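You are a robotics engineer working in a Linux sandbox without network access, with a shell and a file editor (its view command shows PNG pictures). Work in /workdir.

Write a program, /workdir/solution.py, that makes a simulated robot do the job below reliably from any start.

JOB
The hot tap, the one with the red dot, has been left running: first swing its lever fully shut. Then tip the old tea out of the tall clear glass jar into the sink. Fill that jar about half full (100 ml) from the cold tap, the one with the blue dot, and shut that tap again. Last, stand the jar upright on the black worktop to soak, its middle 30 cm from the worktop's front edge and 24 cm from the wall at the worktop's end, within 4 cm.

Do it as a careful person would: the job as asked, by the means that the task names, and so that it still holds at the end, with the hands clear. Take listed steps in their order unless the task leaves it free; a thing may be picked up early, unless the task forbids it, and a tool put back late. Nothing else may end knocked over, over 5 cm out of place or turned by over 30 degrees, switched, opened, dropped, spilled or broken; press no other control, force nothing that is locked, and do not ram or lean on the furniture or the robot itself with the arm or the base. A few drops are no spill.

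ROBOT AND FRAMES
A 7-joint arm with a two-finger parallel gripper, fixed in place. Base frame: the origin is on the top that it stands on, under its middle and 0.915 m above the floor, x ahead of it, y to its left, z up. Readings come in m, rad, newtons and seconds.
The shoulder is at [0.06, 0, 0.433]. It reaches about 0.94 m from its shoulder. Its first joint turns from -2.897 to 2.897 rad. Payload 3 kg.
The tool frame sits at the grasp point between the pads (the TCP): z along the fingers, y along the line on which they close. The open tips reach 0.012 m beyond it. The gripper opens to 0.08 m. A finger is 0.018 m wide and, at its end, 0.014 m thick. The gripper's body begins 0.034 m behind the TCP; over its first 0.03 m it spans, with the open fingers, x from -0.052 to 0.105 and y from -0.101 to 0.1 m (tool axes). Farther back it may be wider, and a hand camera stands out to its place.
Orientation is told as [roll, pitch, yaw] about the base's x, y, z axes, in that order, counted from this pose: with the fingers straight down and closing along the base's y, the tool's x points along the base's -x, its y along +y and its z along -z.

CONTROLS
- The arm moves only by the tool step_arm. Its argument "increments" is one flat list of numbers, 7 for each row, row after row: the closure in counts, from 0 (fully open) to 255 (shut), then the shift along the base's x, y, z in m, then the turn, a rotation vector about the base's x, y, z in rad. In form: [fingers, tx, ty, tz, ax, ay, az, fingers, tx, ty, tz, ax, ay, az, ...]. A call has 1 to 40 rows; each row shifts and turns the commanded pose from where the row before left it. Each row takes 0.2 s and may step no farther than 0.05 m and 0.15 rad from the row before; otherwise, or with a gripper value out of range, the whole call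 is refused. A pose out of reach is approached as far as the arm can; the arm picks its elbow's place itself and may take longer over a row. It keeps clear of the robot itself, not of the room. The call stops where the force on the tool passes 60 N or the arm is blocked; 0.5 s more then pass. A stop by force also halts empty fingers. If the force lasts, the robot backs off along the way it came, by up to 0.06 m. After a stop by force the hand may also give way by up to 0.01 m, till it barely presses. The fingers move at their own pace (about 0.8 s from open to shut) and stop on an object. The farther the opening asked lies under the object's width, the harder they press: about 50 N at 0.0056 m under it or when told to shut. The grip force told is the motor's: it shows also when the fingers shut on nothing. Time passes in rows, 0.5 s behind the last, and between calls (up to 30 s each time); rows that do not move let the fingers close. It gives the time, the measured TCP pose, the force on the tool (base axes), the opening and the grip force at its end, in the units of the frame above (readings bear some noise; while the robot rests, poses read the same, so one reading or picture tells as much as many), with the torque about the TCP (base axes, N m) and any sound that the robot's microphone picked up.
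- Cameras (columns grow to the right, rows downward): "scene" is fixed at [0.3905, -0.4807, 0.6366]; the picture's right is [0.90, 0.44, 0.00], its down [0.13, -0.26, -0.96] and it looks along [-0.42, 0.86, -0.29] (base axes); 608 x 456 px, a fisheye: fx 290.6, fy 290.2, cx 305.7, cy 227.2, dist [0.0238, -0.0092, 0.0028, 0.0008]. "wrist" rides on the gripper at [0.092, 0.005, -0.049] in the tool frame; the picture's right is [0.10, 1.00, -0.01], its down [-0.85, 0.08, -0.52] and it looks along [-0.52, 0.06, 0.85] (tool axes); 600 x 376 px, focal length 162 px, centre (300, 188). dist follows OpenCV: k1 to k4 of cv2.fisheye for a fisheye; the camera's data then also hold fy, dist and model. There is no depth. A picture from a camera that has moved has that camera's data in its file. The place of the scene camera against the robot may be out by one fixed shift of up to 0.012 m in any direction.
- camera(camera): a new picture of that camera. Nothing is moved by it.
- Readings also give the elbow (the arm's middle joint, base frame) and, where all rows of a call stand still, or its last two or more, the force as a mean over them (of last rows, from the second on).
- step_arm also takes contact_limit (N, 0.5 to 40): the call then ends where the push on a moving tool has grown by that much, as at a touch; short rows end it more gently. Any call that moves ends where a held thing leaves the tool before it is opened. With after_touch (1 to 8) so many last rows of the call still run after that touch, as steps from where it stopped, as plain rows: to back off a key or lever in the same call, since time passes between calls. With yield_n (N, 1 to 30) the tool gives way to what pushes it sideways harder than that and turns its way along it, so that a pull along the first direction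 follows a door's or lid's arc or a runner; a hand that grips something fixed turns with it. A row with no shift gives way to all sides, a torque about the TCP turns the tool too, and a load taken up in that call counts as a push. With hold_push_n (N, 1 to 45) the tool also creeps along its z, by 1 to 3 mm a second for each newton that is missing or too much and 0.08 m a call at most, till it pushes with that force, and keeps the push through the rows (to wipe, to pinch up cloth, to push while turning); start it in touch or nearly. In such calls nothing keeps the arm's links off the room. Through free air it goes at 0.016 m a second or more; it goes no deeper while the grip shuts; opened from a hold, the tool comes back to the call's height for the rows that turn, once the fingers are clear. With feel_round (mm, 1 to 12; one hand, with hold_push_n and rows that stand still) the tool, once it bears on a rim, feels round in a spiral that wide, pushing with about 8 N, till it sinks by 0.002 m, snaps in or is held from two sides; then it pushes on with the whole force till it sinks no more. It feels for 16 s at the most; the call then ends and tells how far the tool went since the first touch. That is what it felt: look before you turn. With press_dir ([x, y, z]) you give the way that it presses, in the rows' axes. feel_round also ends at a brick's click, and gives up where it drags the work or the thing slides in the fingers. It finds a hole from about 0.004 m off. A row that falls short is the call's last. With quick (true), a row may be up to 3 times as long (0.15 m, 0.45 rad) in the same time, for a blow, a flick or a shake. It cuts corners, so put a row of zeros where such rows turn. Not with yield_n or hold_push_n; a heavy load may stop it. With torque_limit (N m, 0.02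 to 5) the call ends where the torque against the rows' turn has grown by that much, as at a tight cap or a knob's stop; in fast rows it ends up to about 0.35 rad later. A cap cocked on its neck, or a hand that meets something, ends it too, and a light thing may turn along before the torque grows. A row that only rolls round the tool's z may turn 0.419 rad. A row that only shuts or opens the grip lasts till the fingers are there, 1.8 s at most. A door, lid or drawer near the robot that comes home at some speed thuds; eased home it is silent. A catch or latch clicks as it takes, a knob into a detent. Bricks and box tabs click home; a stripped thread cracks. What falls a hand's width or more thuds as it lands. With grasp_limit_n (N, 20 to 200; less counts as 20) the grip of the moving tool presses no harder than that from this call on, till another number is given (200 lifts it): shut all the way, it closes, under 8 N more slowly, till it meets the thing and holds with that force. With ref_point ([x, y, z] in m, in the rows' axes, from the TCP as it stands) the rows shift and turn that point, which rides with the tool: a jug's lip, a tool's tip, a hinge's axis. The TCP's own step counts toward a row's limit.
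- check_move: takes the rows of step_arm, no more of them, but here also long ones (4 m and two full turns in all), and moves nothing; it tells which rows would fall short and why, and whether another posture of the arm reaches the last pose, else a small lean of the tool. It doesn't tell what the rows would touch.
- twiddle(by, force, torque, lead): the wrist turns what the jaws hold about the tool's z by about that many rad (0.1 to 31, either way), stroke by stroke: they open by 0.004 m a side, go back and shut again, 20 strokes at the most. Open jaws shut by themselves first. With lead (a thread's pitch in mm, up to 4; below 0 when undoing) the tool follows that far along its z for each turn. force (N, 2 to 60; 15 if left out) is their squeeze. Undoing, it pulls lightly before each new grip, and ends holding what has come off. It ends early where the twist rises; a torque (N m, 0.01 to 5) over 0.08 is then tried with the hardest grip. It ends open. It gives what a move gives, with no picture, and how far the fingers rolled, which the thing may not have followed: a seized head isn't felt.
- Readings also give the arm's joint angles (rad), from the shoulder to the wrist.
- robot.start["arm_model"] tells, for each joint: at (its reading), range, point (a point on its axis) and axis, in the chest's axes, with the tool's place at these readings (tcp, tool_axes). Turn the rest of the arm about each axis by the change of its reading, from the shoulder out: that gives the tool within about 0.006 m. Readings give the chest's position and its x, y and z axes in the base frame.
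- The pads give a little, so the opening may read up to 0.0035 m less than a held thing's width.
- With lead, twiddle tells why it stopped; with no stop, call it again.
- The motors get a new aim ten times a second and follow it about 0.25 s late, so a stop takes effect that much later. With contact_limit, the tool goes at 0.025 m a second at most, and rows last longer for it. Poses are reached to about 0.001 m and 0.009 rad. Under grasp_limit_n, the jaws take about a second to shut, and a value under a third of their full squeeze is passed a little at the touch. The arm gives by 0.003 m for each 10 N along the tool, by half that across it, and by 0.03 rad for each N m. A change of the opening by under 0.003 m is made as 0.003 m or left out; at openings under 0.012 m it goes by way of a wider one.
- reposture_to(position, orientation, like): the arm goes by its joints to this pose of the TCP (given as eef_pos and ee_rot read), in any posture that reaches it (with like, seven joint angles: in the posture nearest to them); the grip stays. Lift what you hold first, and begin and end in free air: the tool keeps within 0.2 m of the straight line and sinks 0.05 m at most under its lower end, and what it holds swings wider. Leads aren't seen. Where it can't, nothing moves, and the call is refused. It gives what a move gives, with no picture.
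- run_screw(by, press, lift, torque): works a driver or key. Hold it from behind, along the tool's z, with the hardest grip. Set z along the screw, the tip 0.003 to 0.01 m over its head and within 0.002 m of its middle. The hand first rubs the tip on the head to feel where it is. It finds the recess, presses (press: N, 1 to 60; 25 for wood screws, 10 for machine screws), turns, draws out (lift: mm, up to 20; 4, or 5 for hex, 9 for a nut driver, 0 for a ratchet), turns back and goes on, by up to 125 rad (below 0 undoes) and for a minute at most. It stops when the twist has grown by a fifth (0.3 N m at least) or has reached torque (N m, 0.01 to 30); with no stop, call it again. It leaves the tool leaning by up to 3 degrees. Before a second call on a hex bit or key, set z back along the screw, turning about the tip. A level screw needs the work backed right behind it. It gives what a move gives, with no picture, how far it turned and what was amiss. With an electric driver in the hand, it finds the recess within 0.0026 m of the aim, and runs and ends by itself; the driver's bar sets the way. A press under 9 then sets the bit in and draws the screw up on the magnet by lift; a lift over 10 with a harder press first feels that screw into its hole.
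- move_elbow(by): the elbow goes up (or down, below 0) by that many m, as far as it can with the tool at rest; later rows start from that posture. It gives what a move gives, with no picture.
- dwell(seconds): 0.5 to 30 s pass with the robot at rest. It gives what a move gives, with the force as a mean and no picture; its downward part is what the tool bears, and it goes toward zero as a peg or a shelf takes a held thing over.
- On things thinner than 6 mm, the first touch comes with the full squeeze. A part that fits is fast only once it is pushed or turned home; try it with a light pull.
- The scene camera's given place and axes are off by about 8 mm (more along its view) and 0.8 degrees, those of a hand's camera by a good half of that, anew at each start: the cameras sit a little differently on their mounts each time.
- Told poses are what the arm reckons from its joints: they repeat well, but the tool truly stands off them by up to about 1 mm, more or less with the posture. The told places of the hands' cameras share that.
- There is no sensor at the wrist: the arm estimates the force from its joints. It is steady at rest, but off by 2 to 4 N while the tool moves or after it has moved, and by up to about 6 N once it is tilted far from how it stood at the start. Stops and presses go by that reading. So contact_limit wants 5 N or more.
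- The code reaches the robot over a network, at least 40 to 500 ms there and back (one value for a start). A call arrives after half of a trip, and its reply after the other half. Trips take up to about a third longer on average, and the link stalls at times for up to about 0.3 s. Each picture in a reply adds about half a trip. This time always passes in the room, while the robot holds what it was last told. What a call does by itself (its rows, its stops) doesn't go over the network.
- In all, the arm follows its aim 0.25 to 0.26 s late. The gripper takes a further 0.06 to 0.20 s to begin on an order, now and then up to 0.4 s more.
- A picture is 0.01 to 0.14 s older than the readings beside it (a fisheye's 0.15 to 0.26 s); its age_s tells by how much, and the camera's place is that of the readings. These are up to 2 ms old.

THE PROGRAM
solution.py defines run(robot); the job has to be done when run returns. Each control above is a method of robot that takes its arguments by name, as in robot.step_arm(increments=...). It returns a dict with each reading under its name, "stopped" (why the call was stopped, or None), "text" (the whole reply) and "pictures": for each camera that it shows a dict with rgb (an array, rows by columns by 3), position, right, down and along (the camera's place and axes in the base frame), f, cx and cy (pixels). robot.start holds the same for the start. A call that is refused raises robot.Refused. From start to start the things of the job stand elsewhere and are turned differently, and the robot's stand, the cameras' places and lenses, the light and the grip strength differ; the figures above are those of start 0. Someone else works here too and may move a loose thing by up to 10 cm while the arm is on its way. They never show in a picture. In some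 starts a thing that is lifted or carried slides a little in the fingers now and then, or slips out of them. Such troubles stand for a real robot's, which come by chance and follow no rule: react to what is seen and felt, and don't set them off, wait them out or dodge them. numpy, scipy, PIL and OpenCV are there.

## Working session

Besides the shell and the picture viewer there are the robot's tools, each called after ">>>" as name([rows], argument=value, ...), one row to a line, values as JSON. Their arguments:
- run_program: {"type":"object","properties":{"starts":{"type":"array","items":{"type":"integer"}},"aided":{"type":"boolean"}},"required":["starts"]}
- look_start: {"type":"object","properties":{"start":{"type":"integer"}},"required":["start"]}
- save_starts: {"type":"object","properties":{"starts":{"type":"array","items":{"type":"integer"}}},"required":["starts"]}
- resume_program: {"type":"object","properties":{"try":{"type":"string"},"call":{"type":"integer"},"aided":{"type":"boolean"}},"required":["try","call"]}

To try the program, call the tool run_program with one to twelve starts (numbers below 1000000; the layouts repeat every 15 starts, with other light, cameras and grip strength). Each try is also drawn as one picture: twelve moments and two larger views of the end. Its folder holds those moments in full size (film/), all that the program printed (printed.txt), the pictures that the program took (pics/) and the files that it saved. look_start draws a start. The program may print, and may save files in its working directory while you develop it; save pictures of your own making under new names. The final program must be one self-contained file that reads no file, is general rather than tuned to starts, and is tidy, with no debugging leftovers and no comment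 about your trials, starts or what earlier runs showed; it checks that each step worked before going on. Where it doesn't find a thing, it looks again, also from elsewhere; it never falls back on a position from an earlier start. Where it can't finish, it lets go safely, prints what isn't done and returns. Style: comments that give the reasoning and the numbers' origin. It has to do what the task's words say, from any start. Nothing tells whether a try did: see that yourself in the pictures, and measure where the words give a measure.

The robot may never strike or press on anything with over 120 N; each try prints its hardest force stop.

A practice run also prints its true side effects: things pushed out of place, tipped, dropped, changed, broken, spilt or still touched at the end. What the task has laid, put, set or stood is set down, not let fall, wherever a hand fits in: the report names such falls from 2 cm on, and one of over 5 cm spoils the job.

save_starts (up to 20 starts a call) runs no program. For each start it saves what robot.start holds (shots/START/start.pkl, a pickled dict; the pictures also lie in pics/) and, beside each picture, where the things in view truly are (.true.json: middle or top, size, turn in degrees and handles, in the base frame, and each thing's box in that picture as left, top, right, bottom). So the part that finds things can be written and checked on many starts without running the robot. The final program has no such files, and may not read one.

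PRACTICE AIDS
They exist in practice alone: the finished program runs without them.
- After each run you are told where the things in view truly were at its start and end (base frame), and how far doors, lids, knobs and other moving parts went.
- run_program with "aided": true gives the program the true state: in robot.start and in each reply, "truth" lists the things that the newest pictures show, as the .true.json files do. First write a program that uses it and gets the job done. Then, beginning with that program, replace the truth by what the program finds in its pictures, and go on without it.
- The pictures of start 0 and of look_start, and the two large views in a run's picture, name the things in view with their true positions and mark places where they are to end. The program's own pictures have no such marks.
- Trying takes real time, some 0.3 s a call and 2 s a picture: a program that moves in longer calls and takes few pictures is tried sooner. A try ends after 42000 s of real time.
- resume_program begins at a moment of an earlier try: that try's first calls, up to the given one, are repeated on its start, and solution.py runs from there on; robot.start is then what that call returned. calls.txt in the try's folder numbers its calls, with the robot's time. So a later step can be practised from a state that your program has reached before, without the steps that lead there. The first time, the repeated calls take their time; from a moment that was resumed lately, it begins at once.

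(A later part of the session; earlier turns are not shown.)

>>> run_program(starts=[120,121,122,123,124,125,126,127,128,129,131,132])

```text
start 120: the program ran to its end; ended at 226 s after 141 calls; force stops 0; side effects: none; picture: runs/011_start120/film.png
truly, at the start (base frame, m): hot tap lever middle [0.296, 0.265, 0.137], turned to 40.0 degrees (shut 0.0, open 90.0); small glass jar middle [0.819, 0.109, 0.052], turned -133.0 degrees; sink middle [0.165, 0.075, -0.082], turned -84.0 degrees; worktop end top [0.827, 0.085, -0.005], turned -84.0 degrees; hand soap pump middle [0.449, 0.348, 0.185], slid to -0.0 (shut 0.0, open 0.013); cold tap lever middle [0.47, 0.278, 0.137], turned to 0.0 degrees (shut 0.0, open 90.0); hand soap bottle middle [0.452, 0.354, 0.077], turned -23.0 degrees; bottle brush middle [0.138, 0.321, 0.018], turned 6.0 degrees; pink dosing cup middle [0.532, 0.296, 0.024], turned -96.0 degrees
truly, at the end (base frame, m): hot tap lever middle [0.29, 0.262, 0.137], turned to -0.0 degrees (shut 0.0, open 90.0); small glass jar middle [0.774, 0.167, 0.052], turned -135.0 degrees; sink middle [0.165, 0.075, -0.082], turned -84.0 degrees; worktop end top [0.827, 0.085, -0.005], turned -84.0 degrees; cold tap lever middle [0.47, 0.278, 0.137], turned to -0.0 degrees (shut 0.0, open 90.0); hand soap pump middle [0.449, 0.348, 0.185], slid to -0.0 (shut 0.0, open 0.013); pink dosing cup middle [0.532, 0.296, 0.024], turned -96.0 degrees; hand soap bottle middle [0.452, 0.354, 0.077], turned -23.0 degrees; sink plug middle [0.508, 0.028, -0.141], turned -47.0 degrees; bottle brush middle [0.138, 0.321, 0.018], turned 6.0 degrees; glass ramekin middle [0.689, 0.343, 0.014], turned -72.0 degrees
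truly, parts that move: hot tap lever turns from 0 (shut) to 90 (open) degrees: 40 at the start, -0 to 40 on the way, -0 at the end; hand soap pump slides from 0 (shut) to 13 (open) mm: -0 at the start, -0 to -0 on the way, -0 at the end; cold tap lever turns from 0 (shut) to 90 (open) degrees: 0 at the start, 0 to 10.8 on the way, -0 at the end
Done: both taps are shut, and the jar stands in its place with about 100 ml.

start 121: the program ran to its end; ended at 232 s after 138 calls; force stops 0; side effects: none; picture: runs/011_start121/film.png
truly, at the start (base frame, m): hot tap lever middle [0.05, 0.381, 0.132], turned to 40.0 degrees (shut 0.0, open 90.0); small glass jar middle [0.504, 0.56, 0.047], turned 101.0 degrees; sink middle [0.075, 0.151, -0.086], turned -43.0 degrees; worktop end top [0.571, 0.592, -0.01], turned -43.0 degrees; cold tap lever middle [0.174, 0.504, 0.132], turned to 0.0 degrees (shut 0.0, open 90.0)
truly, at the end (base frame, m): hot tap lever middle [0.048, 0.376, 0.132], turned to -0.0 degrees (shut 0.0, open 90.0); small glass jar middle [0.484, 0.628, 0.047], turned 106.0 degrees; sink middle [0.075, 0.151, -0.086], turned -43.0 degrees; worktop end top [0.571, 0.592, -0.01], turned -43.0 degrees; cold tap lever middle [0.174, 0.504, 0.132], turned to -0.0 degrees (shut 0.0, open 90.0); hand soap pump middle [0.113, 0.544, 0.181], slid to -0.0 (shut 0.0, open 0.013); pink dosing cup middle [0.215, 0.557, 0.019], turned -58.0 degrees; hand soap bottle middle [0.11, 0.551, 0.073], turned 17.0 degrees; sink plug middle [0.38, 0.325, -0.146], turned -82.0 degrees; glass ramekin middle [0.297, 0.698, 0.01], turned -51.0 degrees; bottle brush middle [-0.113, 0.314, 0.014], turned 47.0 degrees
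truly, parts that move: hot tap lever turns from 0 (shut) to 90 (open) degrees: 40 at the start, -0 to 40 on the way, -0 at the end; cold tap lever turns from 0 (shut) to 90 (open) degrees: 0 at the start, 0 to 13.4 on the way, -0 at the end; hand soap pump slides from 0 (shut) to 13 (open) mm: -0 at the start, -0 to -0 on the way, -0 at the end
Done: both taps are shut, and the jar stands in its place with about 100 ml.

start 122: the program ran to its end; ended at 271 s after 138 calls; force stops 0; side effects: none; picture: runs/011_start122/film.png
truly, at the start (base frame, m): hot tap lever middle [0.127, 0.397, 0.134], turned to 40.0 degrees (shut 0.0, open 90.0); small glass jar middle [0.771, 0.483, 0.049], turned 70.0 degrees; sink middle [0.119, 0.166, -0.085], turned -52.0 degrees; worktop end top [0.673, 0.53, -0.008], turned -52.0 degrees; cold tap lever middle [0.268, 0.501, 0.134], turned to 0.0 degrees (shut 0.0, open 90.0); hand soap pump middle [0.213, 0.55, 0.183], slid to -0.0 (shut 0.0, open 0.013)
truly, at the end (base frame, m): hot tap lever middle [0.124, 0.392, 0.134], turned to -0.0 degrees (shut 0.0, open 90.0); small glass jar middle [0.592, 0.577, 0.049], turned 82.0 degrees; sink middle [0.119, 0.166, -0.085], turned -52.0 degrees; worktop end top [0.673, 0.53, -0.008], turned -52.0 degrees; cold tap lever middle [0.268, 0.501, 0.134], turned to -0.0 degrees (shut 0.0, open 90.0); hand soap pump middle [0.213, 0.55, 0.183], slid to -0.0 (shut 0.0, open 0.013); hand soap bottle middle [0.211, 0.556, 0.075], turned 9.0 degrees; pink dosing cup middle [0.366, 0.579, 0.021], turned -56.0 degrees; sink plug middle [0.439, 0.298, -0.144], turned -16.0 degrees; bottle brush middle [-0.044, 0.354, 0.015], turned 38.0 degrees; glass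 ramekin middle [0.416, 0.695, 0.012], turned -55.0 degrees
truly, parts that move: hot tap lever turns from 0 (shut) to 90 (open) degrees: 40 at the start, -0 to 40 on the way, -0 at the end; cold tap lever turns from 0 (shut) to 90 (open) degrees: 0 at the start, 0 to 11.8 on the way, -0 at the end; hand soap pump slides from 0 (shut) to 13 (open) mm: -0 at the start, -0 to -0 on the way, -0 at the end
Done: both taps are shut, and the jar stands in its place with about 100 ml.

start 123: the program ran to its end; ended at 300 s after 157 calls; force stops 0; side effects: none; picture: runs/011_start123/film.png
truly, at the start (base frame, m): hot tap lever middle [0.072, 0.412, 0.128], turned to 40.0 degrees (shut 0.0, open 90.0); small glass jar middle [0.629, 0.535, 0.043], turned 158.0 degrees; sink middle [0.109, 0.183, -0.091], turned -40.0 degrees; worktop end top [0.582, 0.648, -0.014], turned -40.0 degrees
truly, at the end (base frame, m): hot tap lever middle [0.07, 0.406, 0.128], turned to -0.0 degrees (shut 0.0, open 90.0); small glass jar middle [0.49, 0.665, 0.043], turned 164.0 degrees; sink middle [0.109, 0.183, -0.091], turned -40.0 degrees; worktop end top [0.582, 0.648, -0.014], turned -40.0 degrees; cold tap lever middle [0.19, 0.541, 0.128], turned to -0.0 degrees (shut 0.0, open 90.0); hand soap pump middle [0.126, 0.578, 0.176], slid to -0.0 (shut 0.0, open 0.013); pink dosing cup middle [0.296, 0.615, 0.015], turned -23.0 degrees; hand soap bottle middle [0.124, 0.584, 0.068], turned 20.0 degrees; sink plug middle [0.43, 0.421, -0.15], turned -87.0 degrees; bottle brush middle [-0.087, 0.336, 0.009], turned 50.0 degrees; glass ramekin middle [0.297, 0.76, 0.005], turned -99.0 degrees
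truly, parts that move: hot tap lever turns from 0 (shut) to 90 (open) degrees: 40 at the start, -0 to 40 on the way, -0 at the end; cold tap lever turns from 0 (shut) to 90 (open) degrees: 0 at the start, 0 to 12.5 on the way, -0 at the end; hand soap pump slides from 0 (shut) to 13 (open) mm: -0 at the start, -0 to -0 on the way, -0 at the end
Done: both taps are shut, and the jar stands in its place with about 100 ml.

start 124: the program ran to its end; ended at 273 s after 138 calls; force stops 0; side effects: none; picture: runs/011_start124/film.png
truly, at the start (base frame, m): hot tap lever middle [0.084, 0.428, 0.136], turned to 40.0 degrees (shut 0.0, open 90.0); small glass jar middle [0.463, 0.664, 0.051], turned -49.0 degrees; sink middle [0.12, 0.2, -0.083], turned -40.0 degrees; worktop end top [0.593, 0.664, -0.007], turned -40.0 degrees
truly, at the end (base frame, m): hot tap lever middle [0.082, 0.423, 0.136], turned to -0.0 degrees (shut 0.0, open 90.0); small glass jar middle [0.502, 0.688, 0.051], turned -48.0 degrees; sink middle [0.12, 0.2, -0.083], turned -40.0 degrees; worktop end top [0.593, 0.664, -0.007], turned -40.0 degrees; cold tap lever middle [0.201, 0.557, 0.136], turned to -0.0 degrees (shut 0.0, open 90.0); hand soap pump middle [0.138, 0.594, 0.184], slid to -0.0 (shut 0.0, open 0.013); pink dosing cup middle [0.282, 0.628, 0.023], turned -37.0 degrees; hand soap bottle middle [0.135, 0.6, 0.076], turned 20.0 degrees; sink plug middle [0.383, 0.407, -0.143], turned -7.0 degrees; bottle brush middle [-0.076, 0.353, 0.017], turned 50.0 degrees; glass ramekin middle [0.304, 0.773, 0.013], turned -55.0 degrees
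truly, parts that move: hot tap lever turns from 0 (shut) to 90 (open) degrees: 40 at the start, -0 to 40 on the way, -0 at the end; cold tap lever turns from 0 (shut) to 90 (open) degrees: 0 at the start, 0 to 12.4 on the way, -0 at the end; hand soap pump slides from 0 (shut) to 13 (open) mm: -0 at the start, -0 to -0 on the way, -0 at the end
Done: both taps are shut, and the jar stands in its place with about 100 ml.

start 125: the program ran to its end; ended at 302 s after 157 calls; force stops 0; side effects: none; picture: runs/011_start125/film.png
truly, at the start (base frame, m): hot tap lever middle [0.323, 0.263, 0.131], turned to 40.0 degrees (shut 0.0, open 90.0); small glass jar middle [0.753, 0.117, 0.046], turned -118.0 degrees; sink middle [0.185, 0.078, -0.088], turned -86.0 degrees; worktop end top [0.848, 0.065, -0.012], turned -86.0 degrees; green tumbler middle [0.961, 0.088, 0.071], turned -86.0 degrees
truly, at the end (base frame, m): hot tap lever middle [0.317, 0.261, 0.131], turned to -0.0 degrees (shut 0.0, open 90.0); small glass jar middle [0.8, 0.148, 0.046], turned -123.0 degrees; sink middle [0.185, 0.078, -0.088], turned -86.0 degrees; worktop end top [0.848, 0.065, -0.012], turned -86.0 degrees; cold tap lever middle [0.497, 0.27, 0.131], turned to -0.0 degrees (shut 0.0, open 90.0); hand soap pump middle [0.479, 0.341, 0.179], slid to -0.0 (shut 0.0, open 0.013); pink dosing cup middle [0.602, 0.277, 0.018], turned -55.0 degrees; hand soap bottle middle [0.482, 0.347, 0.071], turned -26.0 degrees; sink plug middle [0.567, 0.033, -0.148], turned -121.0 degrees; glass ramekin middle [0.728, 0.326, 0.008], turned -106.0 degrees; bottle brush middle [0.144, 0.32, 0.012], turned 4.0 degrees
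truly, parts that move: hot tap lever turns from 0 (shut) to 90 (open) degrees: 40 at the start, -0 to 40 on the way, -0 at the end; cold tap lever turns from 0 (shut) to 90 (open) degrees: 0 at the start, 0 to 12.5 on the way, -0 at the end; hand soap pump slides from 0 (shut) to 13 (open) mm: -0 at the start, -0 to -0 on the way, -0 at the end
Looking again: the jar slipped out of the fingers.
Done: both taps are shut, and the jar stands in its place with about 100 ml.

start 126: the program ran to its end; ended at 263 s after 157 calls; force stops 0; side effects: none; picture: runs/011_start126/film.png
truly, at the start (base frame, m): hot tap lever middle [0.284, 0.219, 0.133], turned to 40.0 degrees (shut 0.0, open 90.0); small glass jar middle [0.702, -0.05, 0.048], turned -149.0 degrees; sink middle [0.146, 0.034, -0.086], turned -86.0 degrees; worktop end top [0.809, 0.021, -0.009], turned -86.0 degrees; cold tap lever middle [0.458, 0.226, 0.133], turned to 0.0 degrees (shut 0.0, open 90.0)
truly, at the end (base frame, m): hot tap lever middle [0.278, 0.217, 0.133], turned to -0.0 degrees (shut 0.0, open 90.0); small glass jar middle [0.764, 0.105, 0.048], turned -142.0 degrees; sink middle [0.146, 0.034, -0.086], turned -86.0 degrees; worktop end top [0.809, 0.021, -0.009], turned -86.0 degrees; cold tap lever middle [0.458, 0.226, 0.133], turned to -0.0 degrees (shut 0.0, open 90.0); hand soap pump middle [0.44, 0.297, 0.182], slid to -0.0 (shut 0.0, open 0.013); pink dosing cup middle [0.596, 0.203, 0.02], turned -136.0 degrees; hand soap bottle middle [0.443, 0.303, 0.074], turned -26.0 degrees; sink plug middle [0.462, -0.005, -0.145], turned -138.0 degrees; bottle brush middle [0.144, 0.278, 0.014], turned 4.0 degrees; glass ramekin middle [0.691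, 0.304, 0.011], turned -131.0 degrees
truly, parts that move: hot tap lever turns from 0 (shut) to 90 (open) degrees: 40 at the start, -0 to 40 on the way, -0 at the end; cold tap lever turns from 0 (shut) to 90 (open) degrees: 0 at the start, 0 to 11.1 on the way, -0 at the end; hand soap pump slides from 0 (shut) to 13 (open) mm: -0 at the start, -0 to -0 on the way, -0 at the end
Done: both taps are shut, and the jar stands in its place with about 100 ml.

start 127: the program ran to its end; ended at 250 s after 140 calls; force stops 0; side effects: none; picture: runs/011_start127/film.png
truly, at the start (base frame, m): hot tap lever middle [0.391, 0.168, 0.132], turned to 40.0 degrees (shut 0.0, open 90.0); small glass jar middle [0.769, -0.013, 0.047], turned 44.0 degrees; sink middle [0.228, 0.005, -0.086], turned -94.0 degrees; worktop end top [0.881, -0.106, -0.01], turned -94.0 degrees; cold tap lever middle [0.565, 0.149, 0.132], turned to 0.0 degrees (shut 0.0, open 90.0); hand soap pump middle [0.557, 0.221, 0.181], slid to -0.0 (shut 0.0, open 0.013); hand soap bottle middle [0.561, 0.227, 0.073], turned -34.0 degrees; pink dosing cup middle [0.686, 0.13, 0.019], turned -50.0 degrees; bottle brush middle [0.236, 0.253, 0.014], turned -4.0 degrees; glass ramekin middle [0.798, 0.177, 0.01], turned -153.0 degrees
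truly, at the end (base frame, m): hot tap lever middle [0.385, 0.166, 0.132], turned to -0.0 degrees (shut 0.0, open 90.0); small glass jar middle [0.852, -0.016, 0.047], turned 19.0 degrees; sink middle [0.228, 0.005, -0.086], turned -94.0 degrees; worktop end top [0.881, -0.106, -0.01], turned -94.0 degrees; cold tap lever middle [0.565, 0.149, 0.132], turned to -0.0 degrees (shut 0.0, open 90.0); hand soap pump middle [0.557, 0.221, 0.181], slid to -0.0 (shut 0.0, open 0.013); hand soap bottle middle [0.561, 0.227, 0.073], turned -34.0 degrees; pink dosing cup middle [0.686, 0.13, 0.019], turned -50.0 degrees; sink plug middle [0.566, -0.099, -0.146], turned -72.0 degrees; bottle brush middle [0.236, 0.253, 0.014], turned -4.0 degrees; glass ramekin middle [0.798, 0.177, 0.01], turned -153.0 degrees
truly, parts that move: hot tap lever turns from 0 (shut) to 90 (open) degrees: 40 at the start, -0 to 40 on the way, -0 at the end; cold tap lever turns from 0 (shut) to 90 (open) degrees: 0 at the start, 0 to 11.1 on the way, -0 at the end; hand soap pump slides from 0 (shut) to 13 (open) mm: -0 at the start, -0 to -0 on the way, -0 at the end
Done: both taps are shut, and the jar stands in its place with about 100 ml.

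start 128: the program ran to its end; ended at 246 s after 138 calls; force stops 0; side effects: none; picture: runs/011_start128/film.png
truly, at the start (base frame, m): hot tap lever middle [0.458, 0.187, 0.13], turned to 40.0 degrees (shut 0.0, open 90.0); small glass jar middle [0.844, -0.227, 0.045], turned -18.0 degrees; sink middle [0.297, 0.021, -0.089], turned -93.0 degrees; worktop end top [0.952, -0.078, -0.012], turned -93.0 degrees; cold tap lever middle [0.632, 0.171, 0.13], turned to 0.0 degrees (shut 0.0, open 90.0); hand soap pump middle [0.623, 0.243, 0.179], slid to -0.0 (shut 0.0, open 0.013); hand soap bottle middle [0.626, 0.249, 0.071], turned -33.0 degrees; pink dosing cup middle [0.752, 0.18, 0.017], turned -107.0 degrees; glass ramekin middle [0.863, 0.201, 0.008], turned -59.0 degrees; glass ramekin middle [0.947, 0.18, 0.008], turned -104.0 degrees
truly, at the end (base frame, m): hot tap lever middle [0.452, 0.185, 0.13], turned to -0.0 degrees (shut 0.0, open 90.0); small glass jar middle [0.92, 0.011, 0.045], turned -3.0 degrees; sink middle [0.297, 0.021, -0.089], turned -93.0 degrees; worktop end top [0.952, -0.078, -0.012], turned -93.0 degrees; cold tap lever middle [0.632, 0.171, 0.13], turned to -0.0 degrees (shut 0.0, open 90.0); hand soap pump middle [0.623, 0.243, 0.179], slid to -0.0 (shut 0.0, open 0.013); hand soap bottle middle [0.626, 0.249, 0.071], turned -33.0 degrees; pink dosing cup middle [0.752, 0.18, 0.017], turned -107.0 degrees; sink plug middle [0.647, -0.071, -0.148], turned -83.0 degrees; bottle brush middle [0.302, 0.269, 0.011], turned -3.0 degrees; glass ramekin middle [0.863, 0.201, 0.008], turned -59.0 degrees
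truly, parts that move: hot tap lever turns from 0 (shut) to 90 (open) degrees: 40 at the start, -0 to 40 on the way, -0 at the end; cold tap lever turns from 0 (shut) to 90 (open) degrees: 0 at the start, 0 to 12.9 on the way, -0 at the end; hand soap pump slides from 0 (shut) to 13 (open) mm: -0 at the start, -0 to -0 on the way, -0 at the end
Done: both taps are shut, and the jar stands in its place with about 100 ml.

start 129: the program ran to its end; ended at 228 s after 140 calls; force stops 0; side effects: none; picture: runs/011_start129/film.png
truly, at the start (base frame, m): hot tap lever middle [0.39, 0.169, 0.129], turned to 40.0 degrees (shut 0.0, open 90.0); small glass jar middle [0.798, 0.02, 0.044], turned 85.0 degrees; sink middle [0.222, 0.01, -0.09], turned -96.0 degrees; worktop end top [0.873, -0.117, -0.013], turned -96.0 degrees; cold tap lever middle [0.563, 0.145, 0.129], turned to 0.0 degrees (shut 0.0, open 90.0); hand soap pump middle [0.557, 0.218, 0.177], slid to -0.0 (shut 0.0, open 0.013); hand soap bottle middle [0.561, 0.224, 0.07], turned -36.0 degrees; pink dosing cup middle [0.628, 0.132, 0.016], turned -69.0 degrees; glass ramekin middle [0.794, 0.168, 0.007], turned -126.0 degrees
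truly, at the end (base frame, m): hot tap lever middle [0.384, 0.168, 0.129], turned to -0.0 degrees (shut 0.0, open 90.0); small glass jar middle [0.846, -0.028, 0.044], turned 81.0 degrees; sink middle [0.222, 0.01, -0.09], turned -96.0 degrees; worktop end top [0.873, -0.117, -0.013], turned -96.0 degrees; cold tap lever middle [0.563, 0.145, 0.129], turned to -0.0 degrees (shut 0.0, open 90.0); hand soap pump middle [0.557, 0.218, 0.177], slid to -0.0 (shut 0.0, open 0.013); pink dosing cup middle [0.628, 0.132, 0.016], turned -69.0 degrees; hand soap bottle middle [0.561, 0.224, 0.07], turned -36.0 degrees; sink plug middle [0.564, -0.084, -0.149], turned -84.0 degrees; bottle brush middle [0.238, 0.258, 0.01], turned -6.0 degrees; glass ramekin middle [0.794, 0.168, 0.007], turned -126.0 degrees
truly, parts that move: hot tap lever turns from 0 (shut) to 90 (open) degrees: 40 at the start, -0 to 40 on the way, -0 at the end; cold tap lever turns from 0 (shut) to 90 (open) degrees: 0 at the start, 0 to 12.5 on the way, -0 at the end; hand soap pump slides from 0 (shut) to 13 (open) mm: -0 at the start, -0 to -0 on the way, -0 at the end
Done: both taps are shut, and the jar stands in its place with about 100 ml.

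start 131: the program ran to its end; ended at 219 s after 140 calls; force stops 0; side effects: none; picture: runs/011_start131/film.png
truly, at the start (base frame, m): hot tap lever middle [0.046, 0.428, 0.13], turned to 40.0 degrees (shut 0.0, open 90.0); small glass jar middle [0.617, 0.552, 0.046], turned -128.0 degrees; sink middle [0.09, 0.201, -0.088], turned -38.0 degrees; worktop end top [0.547, 0.682, -0.012], turned -38.0 degrees
truly, at the end (base frame, m): hot tap lever middle [0.044, 0.423, 0.13], turned to -0.0 degrees (shut 0.0, open 90.0); small glass jar middle [0.453, 0.706, 0.045], turned -112.0 degrees; sink middle [0.09, 0.201, -0.088], turned -38.0 degrees; worktop end top [0.547, 0.682, -0.012], turned -38.0 degrees; cold tap lever middle [0.159, 0.561, 0.13], turned to -0.0 degrees (shut 0.0, open 90.0); hand soap pump middle [0.094, 0.596, 0.179], slid to -0.0 (shut 0.0, open 0.013); hand soap bottle middle [0.091, 0.602, 0.071], turned 22.0 degrees; pink dosing cup middle [0.235, 0.674, 0.017], turned -31.0 degrees; sink plug middle [0.365, 0.447, -0.148], turned -84.0 degrees; bottle brush middle [-0.111, 0.347, 0.012], turned 52.0 degrees; glass ramekin middle [0.256, 0.78, 0.008], turned -2.0 degrees
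truly, parts that move: hot tap lever turns from 0 (shut) to 90 (open) degrees: 40 at the start, -0 to 40 on the way, -0 at the end; cold tap lever turns from 0 (shut) to 90 (open) degrees: 0 at the start, 0 to 11 on the way, -0 at the end; hand soap pump slides from 0 (shut) to 13 (open) mm: -0 at the start, -0 to -0 on the way, -0 at the end
Done: both taps are shut, and the jar stands in its place with about 100 ml.

start 132: the program ran to its end; ended at 246 s after 139 calls; force stops 0; side effects: none; picture: runs/011_start132/film.png
truly, at the start (base frame, m): hot tap lever middle [0.313, 0.185, 0.129], turned to 40.0 degrees (shut 0.0, open 90.0); small glass jar middle [0.795, -0.061, 0.044], turned 104.0 degrees; sink middle [0.152, 0.019, -0.09], turned -94.0 degrees; worktop end top [0.807, -0.081, -0.013], turned -94.0 degrees; cold tap lever middle [0.487, 0.169, 0.129], turned to 0.0 degrees (shut 0.0, open 90.0)
truly, at the end (base frame, m): hot tap lever middle [0.307, 0.184, 0.129], turned to -0.0 degrees (shut 0.0, open 90.0); small glass jar middle [0.773, 0.008, 0.044], turned 107.0 degrees; sink middle [0.152, 0.019, -0.09], turned -94.0 degrees; worktop end top [0.807, -0.081, -0.013], turned -94.0 degrees; cold tap lever middle [0.487, 0.169, 0.129], turned to -0.0 degrees (shut 0.0, open 90.0); hand soap pump middle [0.478, 0.241, 0.177], slid to -0.0 (shut 0.0, open 0.013); hand soap bottle middle [0.482, 0.247, 0.07], turned -33.0 degrees; pink dosing cup middle [0.595, 0.18, 0.016], turned -100.0 degrees; sink plug middle [0.485, -0.107, -0.149], turned -95.0 degrees; bottle brush middle [0.157, 0.268, 0.01], turned -4.0 degrees; glass ramekin middle [0.727, 0.209, 0.006], turned -53.0 degrees
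truly, parts that move: hot tap lever turns from 0 (shut) to 90 (open) degrees: 40 at the start, -0 to 40 on the way, -0 at the end; cold tap lever turns from 0 (shut) to 90 (open) degrees: 0 at the start, 0 to 11.8 on the way, -0 at the end; hand soap pump slides from 0 (shut) to 13 (open) mm: -0 at the start, -0 to -0 on the way, -0 at the end
Done: both taps are shut, and the jar stands in its place with about 100 ml.
```

```bash
cd /workdir && ls && ls runs 2>/dev/null | tail -30; wc -l dev/main.py dev/hook.py; cat dev/ev.py
```

```text
dev
pics
runs
shots
solution.py
start0
008_start24
008_start25
008_start26
008_start27
008_start6
009_start3
010_start1
010_start100
010_start102
010_start103
010_start104
010_start105
010_start107
010_start109
010_start113
010_start114
010_start26
010_start6
011_start120
011_start121
011_start122
011_start123
011_start124
011_start125
011_start126
011_start127
011_start128
011_start129
011_start131
011_start132
  970 dev/main.py
   49 dev/hook.py
 1019 total
from dv import *
import sys,re,os
def level(r):
    n=[k for k in r.tagged('_close_in')][-1]; Z=np.arange(.012,.09,.0005); out=[]
    m=r.mouth[n]
    for k,arc in ((n,np.linspace(-55,55,30)),(n-1,np.r_[np.linspace(-50,50,15),np.linspace(130,230,15)])):
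        v=r.view(k); m=r.mouth[k]; o=M.heading(M.bearing(m-v.position)+arc)
        P=(m-[0,0,.115]+Z[:,None]*M.UP)[:,None]+.027*o
        s=v.contrast(P,.0015*o).mean(1)*0+np.nan_to_num(v.at(P+.002*o,v.redness)-v.at(P-.002*o,v.redness)).mean(1)
        out.append(Z[s.argmax()])
    return n,out
ims=[];lab=[]
for d in sorted(sum([glob.glob(f'/workdir/runs/{a}_*') for a in sys.argv[1:]],[])):
    name=os.path.basename(d); r=Run(name); L=r.log; T='\n'.join(L)
    try: n,z=level(r); ims.append(crop(r.view(n),r.mouth[n]-[0,0,.02],150,1.5,[(r.mouth[n]+[0,0,z[0]-.115]+.027*M.heading(np.arange(0,360,15.)),(255,0,0))])); lab.append(name)
    except Exception as e: z=[0,0]
    W=np.array([re.findall(r'[-\d.]+',l.split('->')[1]) for l in L if 'weigh ->' in l],float)
    fl=np.polyfit(*W.T,1)[0]/.00981 if len(W)>2 else 0
    q=lambda k:min([float(l.split(' q ')[1].split()[0]) for l in L if 'mouth '+k in l] or [9])
    F=max(np.linalg.norm(eval(l.split(' F ')[1].split(' gap')[0])) for l in L if ' F ' in l)
    miss=re.findall(r'np.float64\(([\d.]{4})',T)[:1]
    print(name,'ml %.0f level %.1f/%.1f mm flow %.1f'%(r.d['water'],1000*z[0],1000*z[1],fl),'miss',*miss,'lev',*re.findall(r'lever_angle -> (\S+)\.',T),'qj %.2f qr %.2f F %.0f'%(q('jar'),q('rim'),F),'moved',T.count('_close_in -> False'),'slid',T.count('is_firm -> False'),*re.findall(r'jar_swing -> (\S+)',T),'tea',T.count('holds_tea -> True'),'t',L[-2].split()[0],set(re.findall(r"EXTRA \{'(?!stopped in row)([^']*)'",T))or '','thud'*T.count('thud'),open(d+'/printed.txt').read().replace('Done: both taps are shut, and the jar stands in its place with','OK').strip()[:200])
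if ims: util.mont(ims,6,'a.png',1,lab)
```

```bash
cd /workdir && cat dev/main.py | sed -n 1,420p
```

```text
"""Shuts the hot tap, empties the glass jar, half fills it at the cold tap and stands it to soak.

One hand has to work both the levers and the jar, so the jar is parked beside the sink while
the cold tap is opened and again while it is shut. Everything is found with the wrist camera,
and the water is measured by its weight.

Positions are in metres from the robot's base, in the counter's axes: x along the worktop to
the end wall, y to the window, z up. Angles are in degrees.
"""
import time

import cv2
import numpy as np
from scipy.optimize import least_squares
from scipy.spatial.transform import Rotation
from scipy.stats import theilslopes

ALONG, BACK, UP = np.eye(3)

# The job.
WATER_ML = 100.0
FROM_FRONT_EDGE = 0.30
FROM_END_WALL = 0.24
PLACE_TOLERANCE = 0.02      # half of the 4 cm allowed; the rest is left for measuring errors

# The shape of the taps, measured in wrist pictures from the coloured dot on the lever's pivot.
# A shut lever points at the front edge, like the spout under it, and opens anticlockwise.
HOT, COLD = 0, 1
DOT_RADIUS = 0.0072
LEVER_HALF_WIDTH = 0.0075
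LEVER_REACH = 0.058         # pushed here, a whole 18 mm finger bears on the 75 mm lever
LEVER_DROP = 0.009          # from the dot down to the middle of the lever's side
OUTLET = np.array([0.0, -0.11, -0.072])
FILL_ANGLE = 13.0           # a seventh of the lever's swing: a thin stream, easy to dose

# The shape of the jar, measured likewise. Its place is always told by the middle of its mouth.
JAR_HEIGHT = 0.115
JAR_RADIUS, FOOT_RADIUS, RIM_RADIUS, MOUTH_RADIUS = 0.0298, 0.028, 0.027, 0.0237
GRIP_DEPTH = 0.04           # under the rim: below the neck, yet above the centre of mass
CARRY_HEIGHT = 0.03         # well clear of the sink's 5 mm lip, yet no height to fall from
SLIDE_LIMIT = 0.01          # any more and the pads are on the neck, where the jar can swing

# The hand. Closures are counts, 255 of them to the 0.08 m stroke.
OPEN, STRADDLE, SHUT = 0, 96, 255
STRADDLE_PLAY = 0.025 - LEVER_HALF_WIDTH    # from either pad to the lever between them
LEVER_LEAN = 45.0           # keeps the gripper's body off the spout and the camera off the soap
JAR_LEAN = 80.0             # nearly level, so that the mouth is free and a roll tips the jar
TRAVEL_HEIGHT = 0.065       # of the TCP over the dots; no part hangs over 0.05 m below the TCP
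FAST, STEADY, SLOW = 0.04, 0.02, 0.0025     # metres a row: empty, with the jar, at a touch
NEWTONS_PER_ML = 0.00981


class Trouble(Exception):
    """A step did not work."""


class JarLost(Trouble):
    """The jar has left the fingers."""


# ------------------------------------------------------------------------------- geometry

def unit(vectors):
    return vectors / np.linalg.norm(vectors, axis=-1, keepdims=True)


def turn(rotation_vector):
    return Rotation.from_rotvec(rotation_vector).as_matrix()


def heading(degrees):
    """Level unit vectors, that far anticlockwise from the x axis."""
    angle = np.radians(degrees)
    return np.stack([np.cos(angle), np.sin(angle), np.zeros_like(angle)], axis=-1)


def bearing(vectors):
    return np.degrees(np.arctan2(vectors[..., 1], vectors[..., 0]))


def level_length(vectors):
    return np.hypot(vectors[..., 0], vectors[..., 1])


def at_height(point, z):
    return np.array([point[0], point[1], z])


def lattice(low, high, step):
    axes = [np.arange(a, b + step / 2, step) for a, b in zip(low, high)]
    return np.stack(np.meshgrid(*axes), axis=-1).reshape(-1, 3)


def hand(yaw, lean, roll=0.0):
    """Tool axes with the fingers raised by lean from straight down towards yaw, camera on top."""
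    return Rotation.from_euler("ZYZ", [yaw, 180 - lean, 180 + roll], degrees=True).as_matrix()


# ------------------------------------------------------------------------------- pictures

def white_balanced(rgb):
    """Takes the colour cast out: most of any picture (steel, worktop, walls, hand) is grey."""
    usable = rgb[(rgb.min(axis=2) > 30) & (rgb.max(axis=2) < 240)]
    if len(usable) == 0:
        return rgb
    return rgb / np.median(usable / usable.mean(axis=1, keepdims=True), axis=0)


class View:
    """A wrist picture and the camera's pose; axes has right, down and along as its columns."""

    def __init__(self, picture, position, axes, tcp, tool, gap):
        self.f, self.centre = picture["f"], np.array([picture["cx"], picture["cy"]])
        self.position, self.axes = position, axes
        self.rgb = cv2.GaussianBlur(white_balanced(np.asarray(picture["rgb"], np.float32)), (0, 0), 0.7)
        self.grey = self.rgb.mean(axis=2)
        # On a log scale contrasts don't depend on the exposure; the offset keeps the grain of
        # the black worktop from counting as contrast. What the hand covers is NaN.
        logs = np.log(self.rgb + 20)
        logs[self._hand_mask(tcp, tool, gap)] = np.nan
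        self.tone = logs.mean(axis=2)
        self.redness = logs[..., 0] - logs[..., 1]

    def _hand_mask(self, tcp, tool, gap):
        """The pixels of the gripper's body and fingers: their sizes plus a few millimetres."""
        parts = [[(x, y, z) for x, z in ((-0.016, -0.032), (0.04, -0.06)) for y in (-0.11, 0.11)]]
        for side in (-1, 1):
            parts.append([(x, side * (gap / 2 + y), z) for x in (-0.012, 0.012)
                          for y, z in ((-0.002, 0.014), (0.016, 0.014), (-0.002, -0.036), (0.03, -0.036))])
        mask = np.zeros(self.grey.shape, np.uint8)
        for corners in parts:
            pixels = self.project(tcp + np.array(corners) @ tool.T)
            cv2.fillConvexPoly(mask, cv2.convexHull(np.round(pixels).astype(np.int32)), 1)
        return mask > 0

    def depth(self, points):
        return (points - self.position) @ self.axes[:, 2]

    def project(self, points):
        local = (points - self.position) @ self.axes
        return self.centre + self.f * local[..., :2] / np.maximum(local[..., 2:], 1e-4)

    def rays(self, pixels):
        slopes = (pixels - self.centre) / self.f
        return unit(slopes @ self.axes[:, :2].T + self.axes[:, 2])

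    def at_pixels(self, pixels, image=None):
        """Samples of an image (the tone unless another is given); NaN where nothing is seen."""
        flat = np.clip(pixels, -9, 9999).reshape(-1, 2).astype(np.float32)
        table = np.resize(flat, (len(flat) // 1000 + 1, 1000, 2))   # cv2.remap wants a 2-D table
        values = cv2.remap(self.tone if image is None else image, table, None, cv2.INTER_LINEAR,
                           borderValue=np.nan)
        return values.ravel()[:len(flat)].reshape(pixels.shape[:-1])

    def at(self, points, image=None):
        return self.at_pixels(self.project(points), image)

    def contrast(self, points, step):
        """How much brighter it is a step ahead of the points than a step behind; 0 if hidden."""
        return np.nan_to_num(self.at(points + step) - self.at(points - step))


# ------------------------------------------------------------------------ seeing the room

def room_heading(views):
    """The direction of the room's level edges, modulo 90 degrees.

    A straight edge and the camera span a plane, and a level edge runs along that plane's level
    line. Counter, sill and floorboards agree on it and outvote everything else.
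    """
    trials = np.arange(0, 90, 0.1)
    votes = np.zeros_like(trials)
    for view in views:
        lines = cv2.createLineSegmentDetector().detect(view.grey.clip(0, 255).astype(np.uint8))[0]
        if lines is None:
            continue
        ends = lines.reshape(-1, 2, 2)
        normals = unit(np.cross(view.rays(ends[:, 0]), view.rays(ends[:, 1])))
        # Upright planes may hold upright edges, level planes fix no direction, and lines of
        # under 15 pixels are mostly bits of curves.
        telling = (np.abs(normals[:, 2]) > 0.08) & (np.abs(normals[:, 2]) < 0.92)
        telling &= np.isfinite(view.at_pixels(ends.mean(axis=1)))
        weights = telling * np.maximum(level_length(ends[:, 0] - ends[:, 1]) - 15, 0)
        misses = (bearing(normals) - trials[:, None] + 45) % 90 - 45
        votes += np.exp(-0.5 * (misses / 1.5) ** 2) @ weights
    return trials[votes.argmax()]


def find_dark_edge(views, line, outward, trials):
    """Where the black worktop gives way to something bright, or None if it doesn't.

    The line is moved by each trial offset; only at the edge's true place and height does it
    lie on the step in all views at once.
    """
    steps = [view.contrast(trials[:, None] + line, 0.004 * outward).clip(-1.5, 1.5) for view in views]
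    scores = np.mean(steps, axis=(0, 2))
    return trials[scores.argmax()] if scores.max() > 0.2 else None


def find_clutter(views, points):
    """The points that are coloured in every view that shows them: the inside of cups and the like."""
    colour = np.abs([view.at(points, view.redness) for view in views])
    return points[((colour > 0.1).sum(axis=0) >= 2) & ~(colour <= 0.1).any(axis=0)]


# ------------------------------------------------------------------------ seeing the taps

def dot_blobs(view, tap):
    """Compact, wholly visible patches of that tap's colour: rows of column, row and radius."""
    red, green, blue = cv2.split(view.rgb)
    if tap == HOT:      # the last term rejects both pink and brown
        excess = red - (green + blue) / 2 - 1.5 * np.abs(green - blue)
    else:
        excess = np.minimum(blue - red, 2 * (blue - green))
    strong = (excess > 25) & (excess > 0.2 * np.maximum(red, blue))
    count, labels, stats, _ = cv2.connectedComponentsWithStats(strong.astype(np.uint8))
    blobs = []
    for label in range(1, count):
        left, top, width, height, area = stats[label]
        corners = np.array([(x, y) for x in (left - 1, left + width) for y in (top - 1, top + height)])
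        if area > max(4, 0.4 * width * height) and np.isfinite(view.at_pixels(corners)).all():
            box = np.s_[top:top + height, left:left + width]
            patch = np.where(labels[box] == label, excess[box], 0)
            rows, columns = np.nonzero(patch > 0.5 * patch.max())
            blobs.append((left + columns.mean(), top + rows.mean(), np.sqrt(len(rows) / np.pi)))
    return np.array(blobs).reshape(-1, 3)


def dot_candidates(first, second, tap):
    """The places where both views see a patch of a dot's colour and size, with their misfits."""
    found = []
    others = dot_blobs(second, tap)
    for a in dot_blobs(first, tap):
        for b in others:
            rays = np.stack([first.rays(a[:2]), -second.rays(b[:2])], axis=1)
            ranges = np.linalg.lstsq(rays, second.position - first.position, rcond=None)[0]
            if ranges.min() < 0.08 or ranges.max() > 0.6:
                continue
            p, q = first.position + ranges[0] * rays[:, 0], second.position - ranges[1] * rays[:, 1]
            radii = np.array([a[2] * first.depth(p), b[2] * second.depth(q)]) / first.f
            # The rays may pass 15 mm apart, and the size may be out by nearly a factor of two.
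            misfit = max(np.linalg.norm(p - q) / 0.015, np.abs(np.log(radii / DOT_RADIUS)).max() / 0.6)
            if misfit < 1:
                found.append(((p + q) / 2, misfit))
    return found


def find_dots(first, second):
    """The red and the blue dot, level and side by side along the counter, or None."""
    pairs = []
    blues = dot_candidates(first, second, COLD)
    for red, red_misfit in dot_candidates(first, second, HOT):
        for blue, blue_misfit in blues:
            along, across, rise = blue - red
            if 0.1 < along < 0.3 and abs(across) < 0.04 and abs(rise) < 0.025:
                pairs.append((red_misfit + blue_misfit, np.array([red, blue])))
    return min(pairs, key=lambda pair: pair[0])[1] if pairs else None


def adjust_dots(views, dots):
    """Fits both dots and the camera's seat on its bracket to all sightings of the dots.

    Returns the dots, the seat (a shift and a turn in the camera's axes) and the median miss in
    pixels. The stated error of the hand camera, 5 mm and half a degree, serves as the prior.
    """
    sightings = []
    for view in views:
        for tap in (HOT, COLD):
            sight = dots[tap] - view.position
            blobs = dot_blobs(view, tap)
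            blobs = blobs[np.linalg.norm(np.cross(view.rays(blobs[:, :2]), sight), axis=1) < 0.025]
            # From less than 40 degrees above, a dot runs together with its image in the chrome.
            if len(blobs) and -unit(sight)[2] > np.sin(np.radians(40)):
                sightings.append((view, tap, blobs[blobs[:, 2].argmax(), :2]))
    if np.bincount([tap for _, tap, _ in sightings], minlength=2).min() < 3:
        return dots, np.zeros(6), np.inf

    def misses(unknowns):
        *places, shift, twist = unknowns.reshape(4, 3)
        local = np.array([(places[tap] - view.position) @ view.axes - shift for view, tap, _ in sightings])
        local = local @ turn(twist)
        seen = np.array([pixel - view.centre for view, _, pixel in sightings])
        return (views[0].f * local[:, :2] / local[:, 2:] - seen).ravel()

    fit = least_squares(lambda x: np.concatenate([misses(x) / 0.4, x[6:9] / 0.005, x[9:] / 0.008]),
                        np.concatenate([dots.ravel(), np.zeros(6)]), loss="soft_l1", x_scale=0.001).x
    return fit[:6].reshape(2, 3), fit[6:], np.median(np.abs(misses(fit)))


def lever_angle(views, dot):
    """How far the lever stands open: where all views show a long edge on either side of it.

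    Chrome may be lighter or darker than what is behind it, so both signs count. The spout and
    the sink's rim lie lower and so fall on another angle in each view.
    """
    angles = np.arange(-10.0, 101.0)
    ahead, aside = heading(angles - 90)[:, None, None], heading(angles)[:, None, None]
    spine = dot - 0.004 * UP + np.linspace(0.028, 0.068, 21)[:, None, None] * ahead
    widths = (LEVER_HALF_WIDTH + np.linspace(-0.004, 0.002, 7))[:, None]
    steps = [view.contrast(spine + side * widths * aside, 0.001 * aside) for view in views for side in (-1, 1)]
    edges = np.abs(np.median(steps, axis=2)).mean(axis=2)
    # A hidden edge reads 0 and counts neither way; the logarithm favours edges that always show.
    return angles[np.argmax(np.log1p(edges / 0.03).sum(axis=0) / np.maximum((edges > 0).sum(axis=0), 4))]


def water_runs(view, outlet):
    """Whether a bright thread hangs under the outlet, in front of the bowl's dark wall.

    A thin stream wavers, so at each height it may be anywhere within 8 mm of the plumb line.
    """
    aside = unit(np.cross(outlet - view.position, UP))
    sheet = (outlet - np.linspace(0.02, 0.07, 24)[:, None, None] * UP
             + np.linspace(-0.008, 0.008, 33)[:, None] * aside)
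    ridge = view.at(sheet) - np.maximum(view.at(sheet + 0.005 * aside), view.at(sheet - 0.005 * aside))
    return np.median(np.nan_to_num(ridge).max(axis=1)) > 0.15


# ------------------------------------------------------------------------- seeing the jar

def edge_share(view, centres, outward, radius, band):
    """The share of an outline that is brighter within than without, from -1 to 1.

    A step of some 15 % counts in full, so that a few glints can't outweigh a faint whole.
    """
    return np.tanh(-view.contrast(centres + radius * outward, band * outward) / 0.15).mean(axis=-1)


def rim_match(view, mouths, band):
    """How well a rim fits there: the glass shows as a light ring round a darker mouth."""
    mouths = mouths[:, None]
    far_half = heading(bearing(mouths - view.position) + np.linspace(-85, 85, 14))
    inner = -edge_share(view, mouths, heading(np.arange(0.0, 360, 12)), MOUTH_RADIUS, min(band, 0.0015))
    return (2 * inner + edge_share(view, mouths, far_half, RIM_RADIUS, band)) / 3


def jar_match(view, mouths, band):
    """How well a whole upright jar fits there; flanks and foot tell it from the low glass dishes."""
    sight = view.position - mouths[:, None]
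    near = bearing(sight)
    tangent = np.degrees(np.arccos(JAR_RADIUS / np.maximum(level_length(sight), JAR_RADIUS)))
    body = mouths[:, None] - np.linspace(0.2, 0.93, 12)[:, None] * JAR_HEIGHT * UP
    flanks = sum(edge_share(view, body, heading(near + side * tangent), JAR_RADIUS, band) for side in (-1, 1))
    foot = edge_share(view, mouths[:, None] - JAR_HEIGHT * UP,
                      heading(near + np.linspace(-0.9, 0.9, 12) * tangent), FOOT_RADIUS, band)
    return (3 * rim_match(view, mouths, band) + flanks + foot) / 6


def find_mouth(view, match, trials, step, least):
    """The best of trials that lie a step apart, narrowed down twice; None if it scores under least."""
    for _ in range(3):
        scores = match(view, trials, max(0.8 * step, 0.001))
        best = trials[scores.argmax()]
        trials = lattice(best - 2 * step, best + 2 * step, step / 2.5)
        step /= 2.5
    return best if scores.max() >= least else None


def jar_swing(view, mouth, yaw):
    """How far a held jar's foot has swung out from under its mouth, away from the hand.

    Its floor, or the liquid on it, shows as a disc at some depth along the jar's axis.
    """
    swings = np.arange(-20.0, 56.0)
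    sine, cosine = (f(np.radians(swings))[:, None, None, None] for f in (np.sin, np.cos))
    axis, ahead = sine * heading(yaw) - cosine * UP, cosine * heading(yaw) + sine * UP
    around = heading(np.arange(0.0, 360, 8))
    outward = around[:, :1] * ahead + around[:, 1:2] * heading(yaw + 90)
    rims = mouth + np.arange(0.045, JAR_HEIGHT, 0.0015)[:, None, None] * axis + RIM_RADIUS * outward
    scores = np.abs(np.tanh(view.contrast(rims, 0.0015 * outward) / 0.08).mean(axis=2))
    return swings[scores.max(axis=1).argmax()] if scores.max() > 0.5 else 0.0


def holds_tea(view, mouth):
    """Whether the jar's floor, seen through the mouth, is red-brown over more than a few drops."""
    floor = (mouth - 0.85 * JAR_HEIGHT * UP
             + np.array([0.005, 0.01, 0.015])[:, None, None] * heading(np.arange(0.0, 360, 30)))
    return (view.at(floor, view.redness) > 0.15).mean() > 0.2


# -------------------------------------------------------------------------------- the arm

class Arm:
    """The robot's controls, addressed in the counter's axes."""

    def __init__(self, robot):
        self.robot = robot
        self.reply = robot.start
        self.counter = np.eye(3)    # the counter's axes in the base frame
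        self.seat = np.zeros(6)     # how the camera truly sits against its told place
        self.closure = OPEN

    def _pose(self, reply):
        tool = Rotation.from_euler("xyz", reply["ee_rot"]).as_matrix() @ np.diag([-1.0, 1.0, -1.0])
        return self.counter.T @ reply["eef_pos"], self.counter.T @ tool

    @property
    def tcp(self):
        return self._pose(self.reply)[0]

    @property
    def tool(self):
        return self._pose(self.reply)[1]

    def _rows(self, poses, pace):
        """Rows that lead straight from pose to pose; a radian counts as a third of a metre."""
        rows, here, axes = [], self.tcp, self.tool
        for position, tool in poses:
            shift = self.counter @ (position - here)
            spin = self.counter @ Rotation.from_matrix(tool @ axes.T).as_rotvec()
            count = int(max(np.linalg.norm(shift) / pace, np.linalg.norm(spin) / max(3 * pace, 0.03))) + 1
            rows += [[self.closure, *(shift / count), *(spin / count)]] * count
            here, axes = position, tool
        return rows

    def _step(self, rows, **options):
        """Runs the rows, 40 to a call, and tells why they were stopped, if they were."""
        for first in range(0, len(rows), 40):
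            self.reply = self.robot.step_arm(increments=np.ravel(rows[first:first + 40]).tolist(), **options)
            if self.reply["stopped"]:
                break
```

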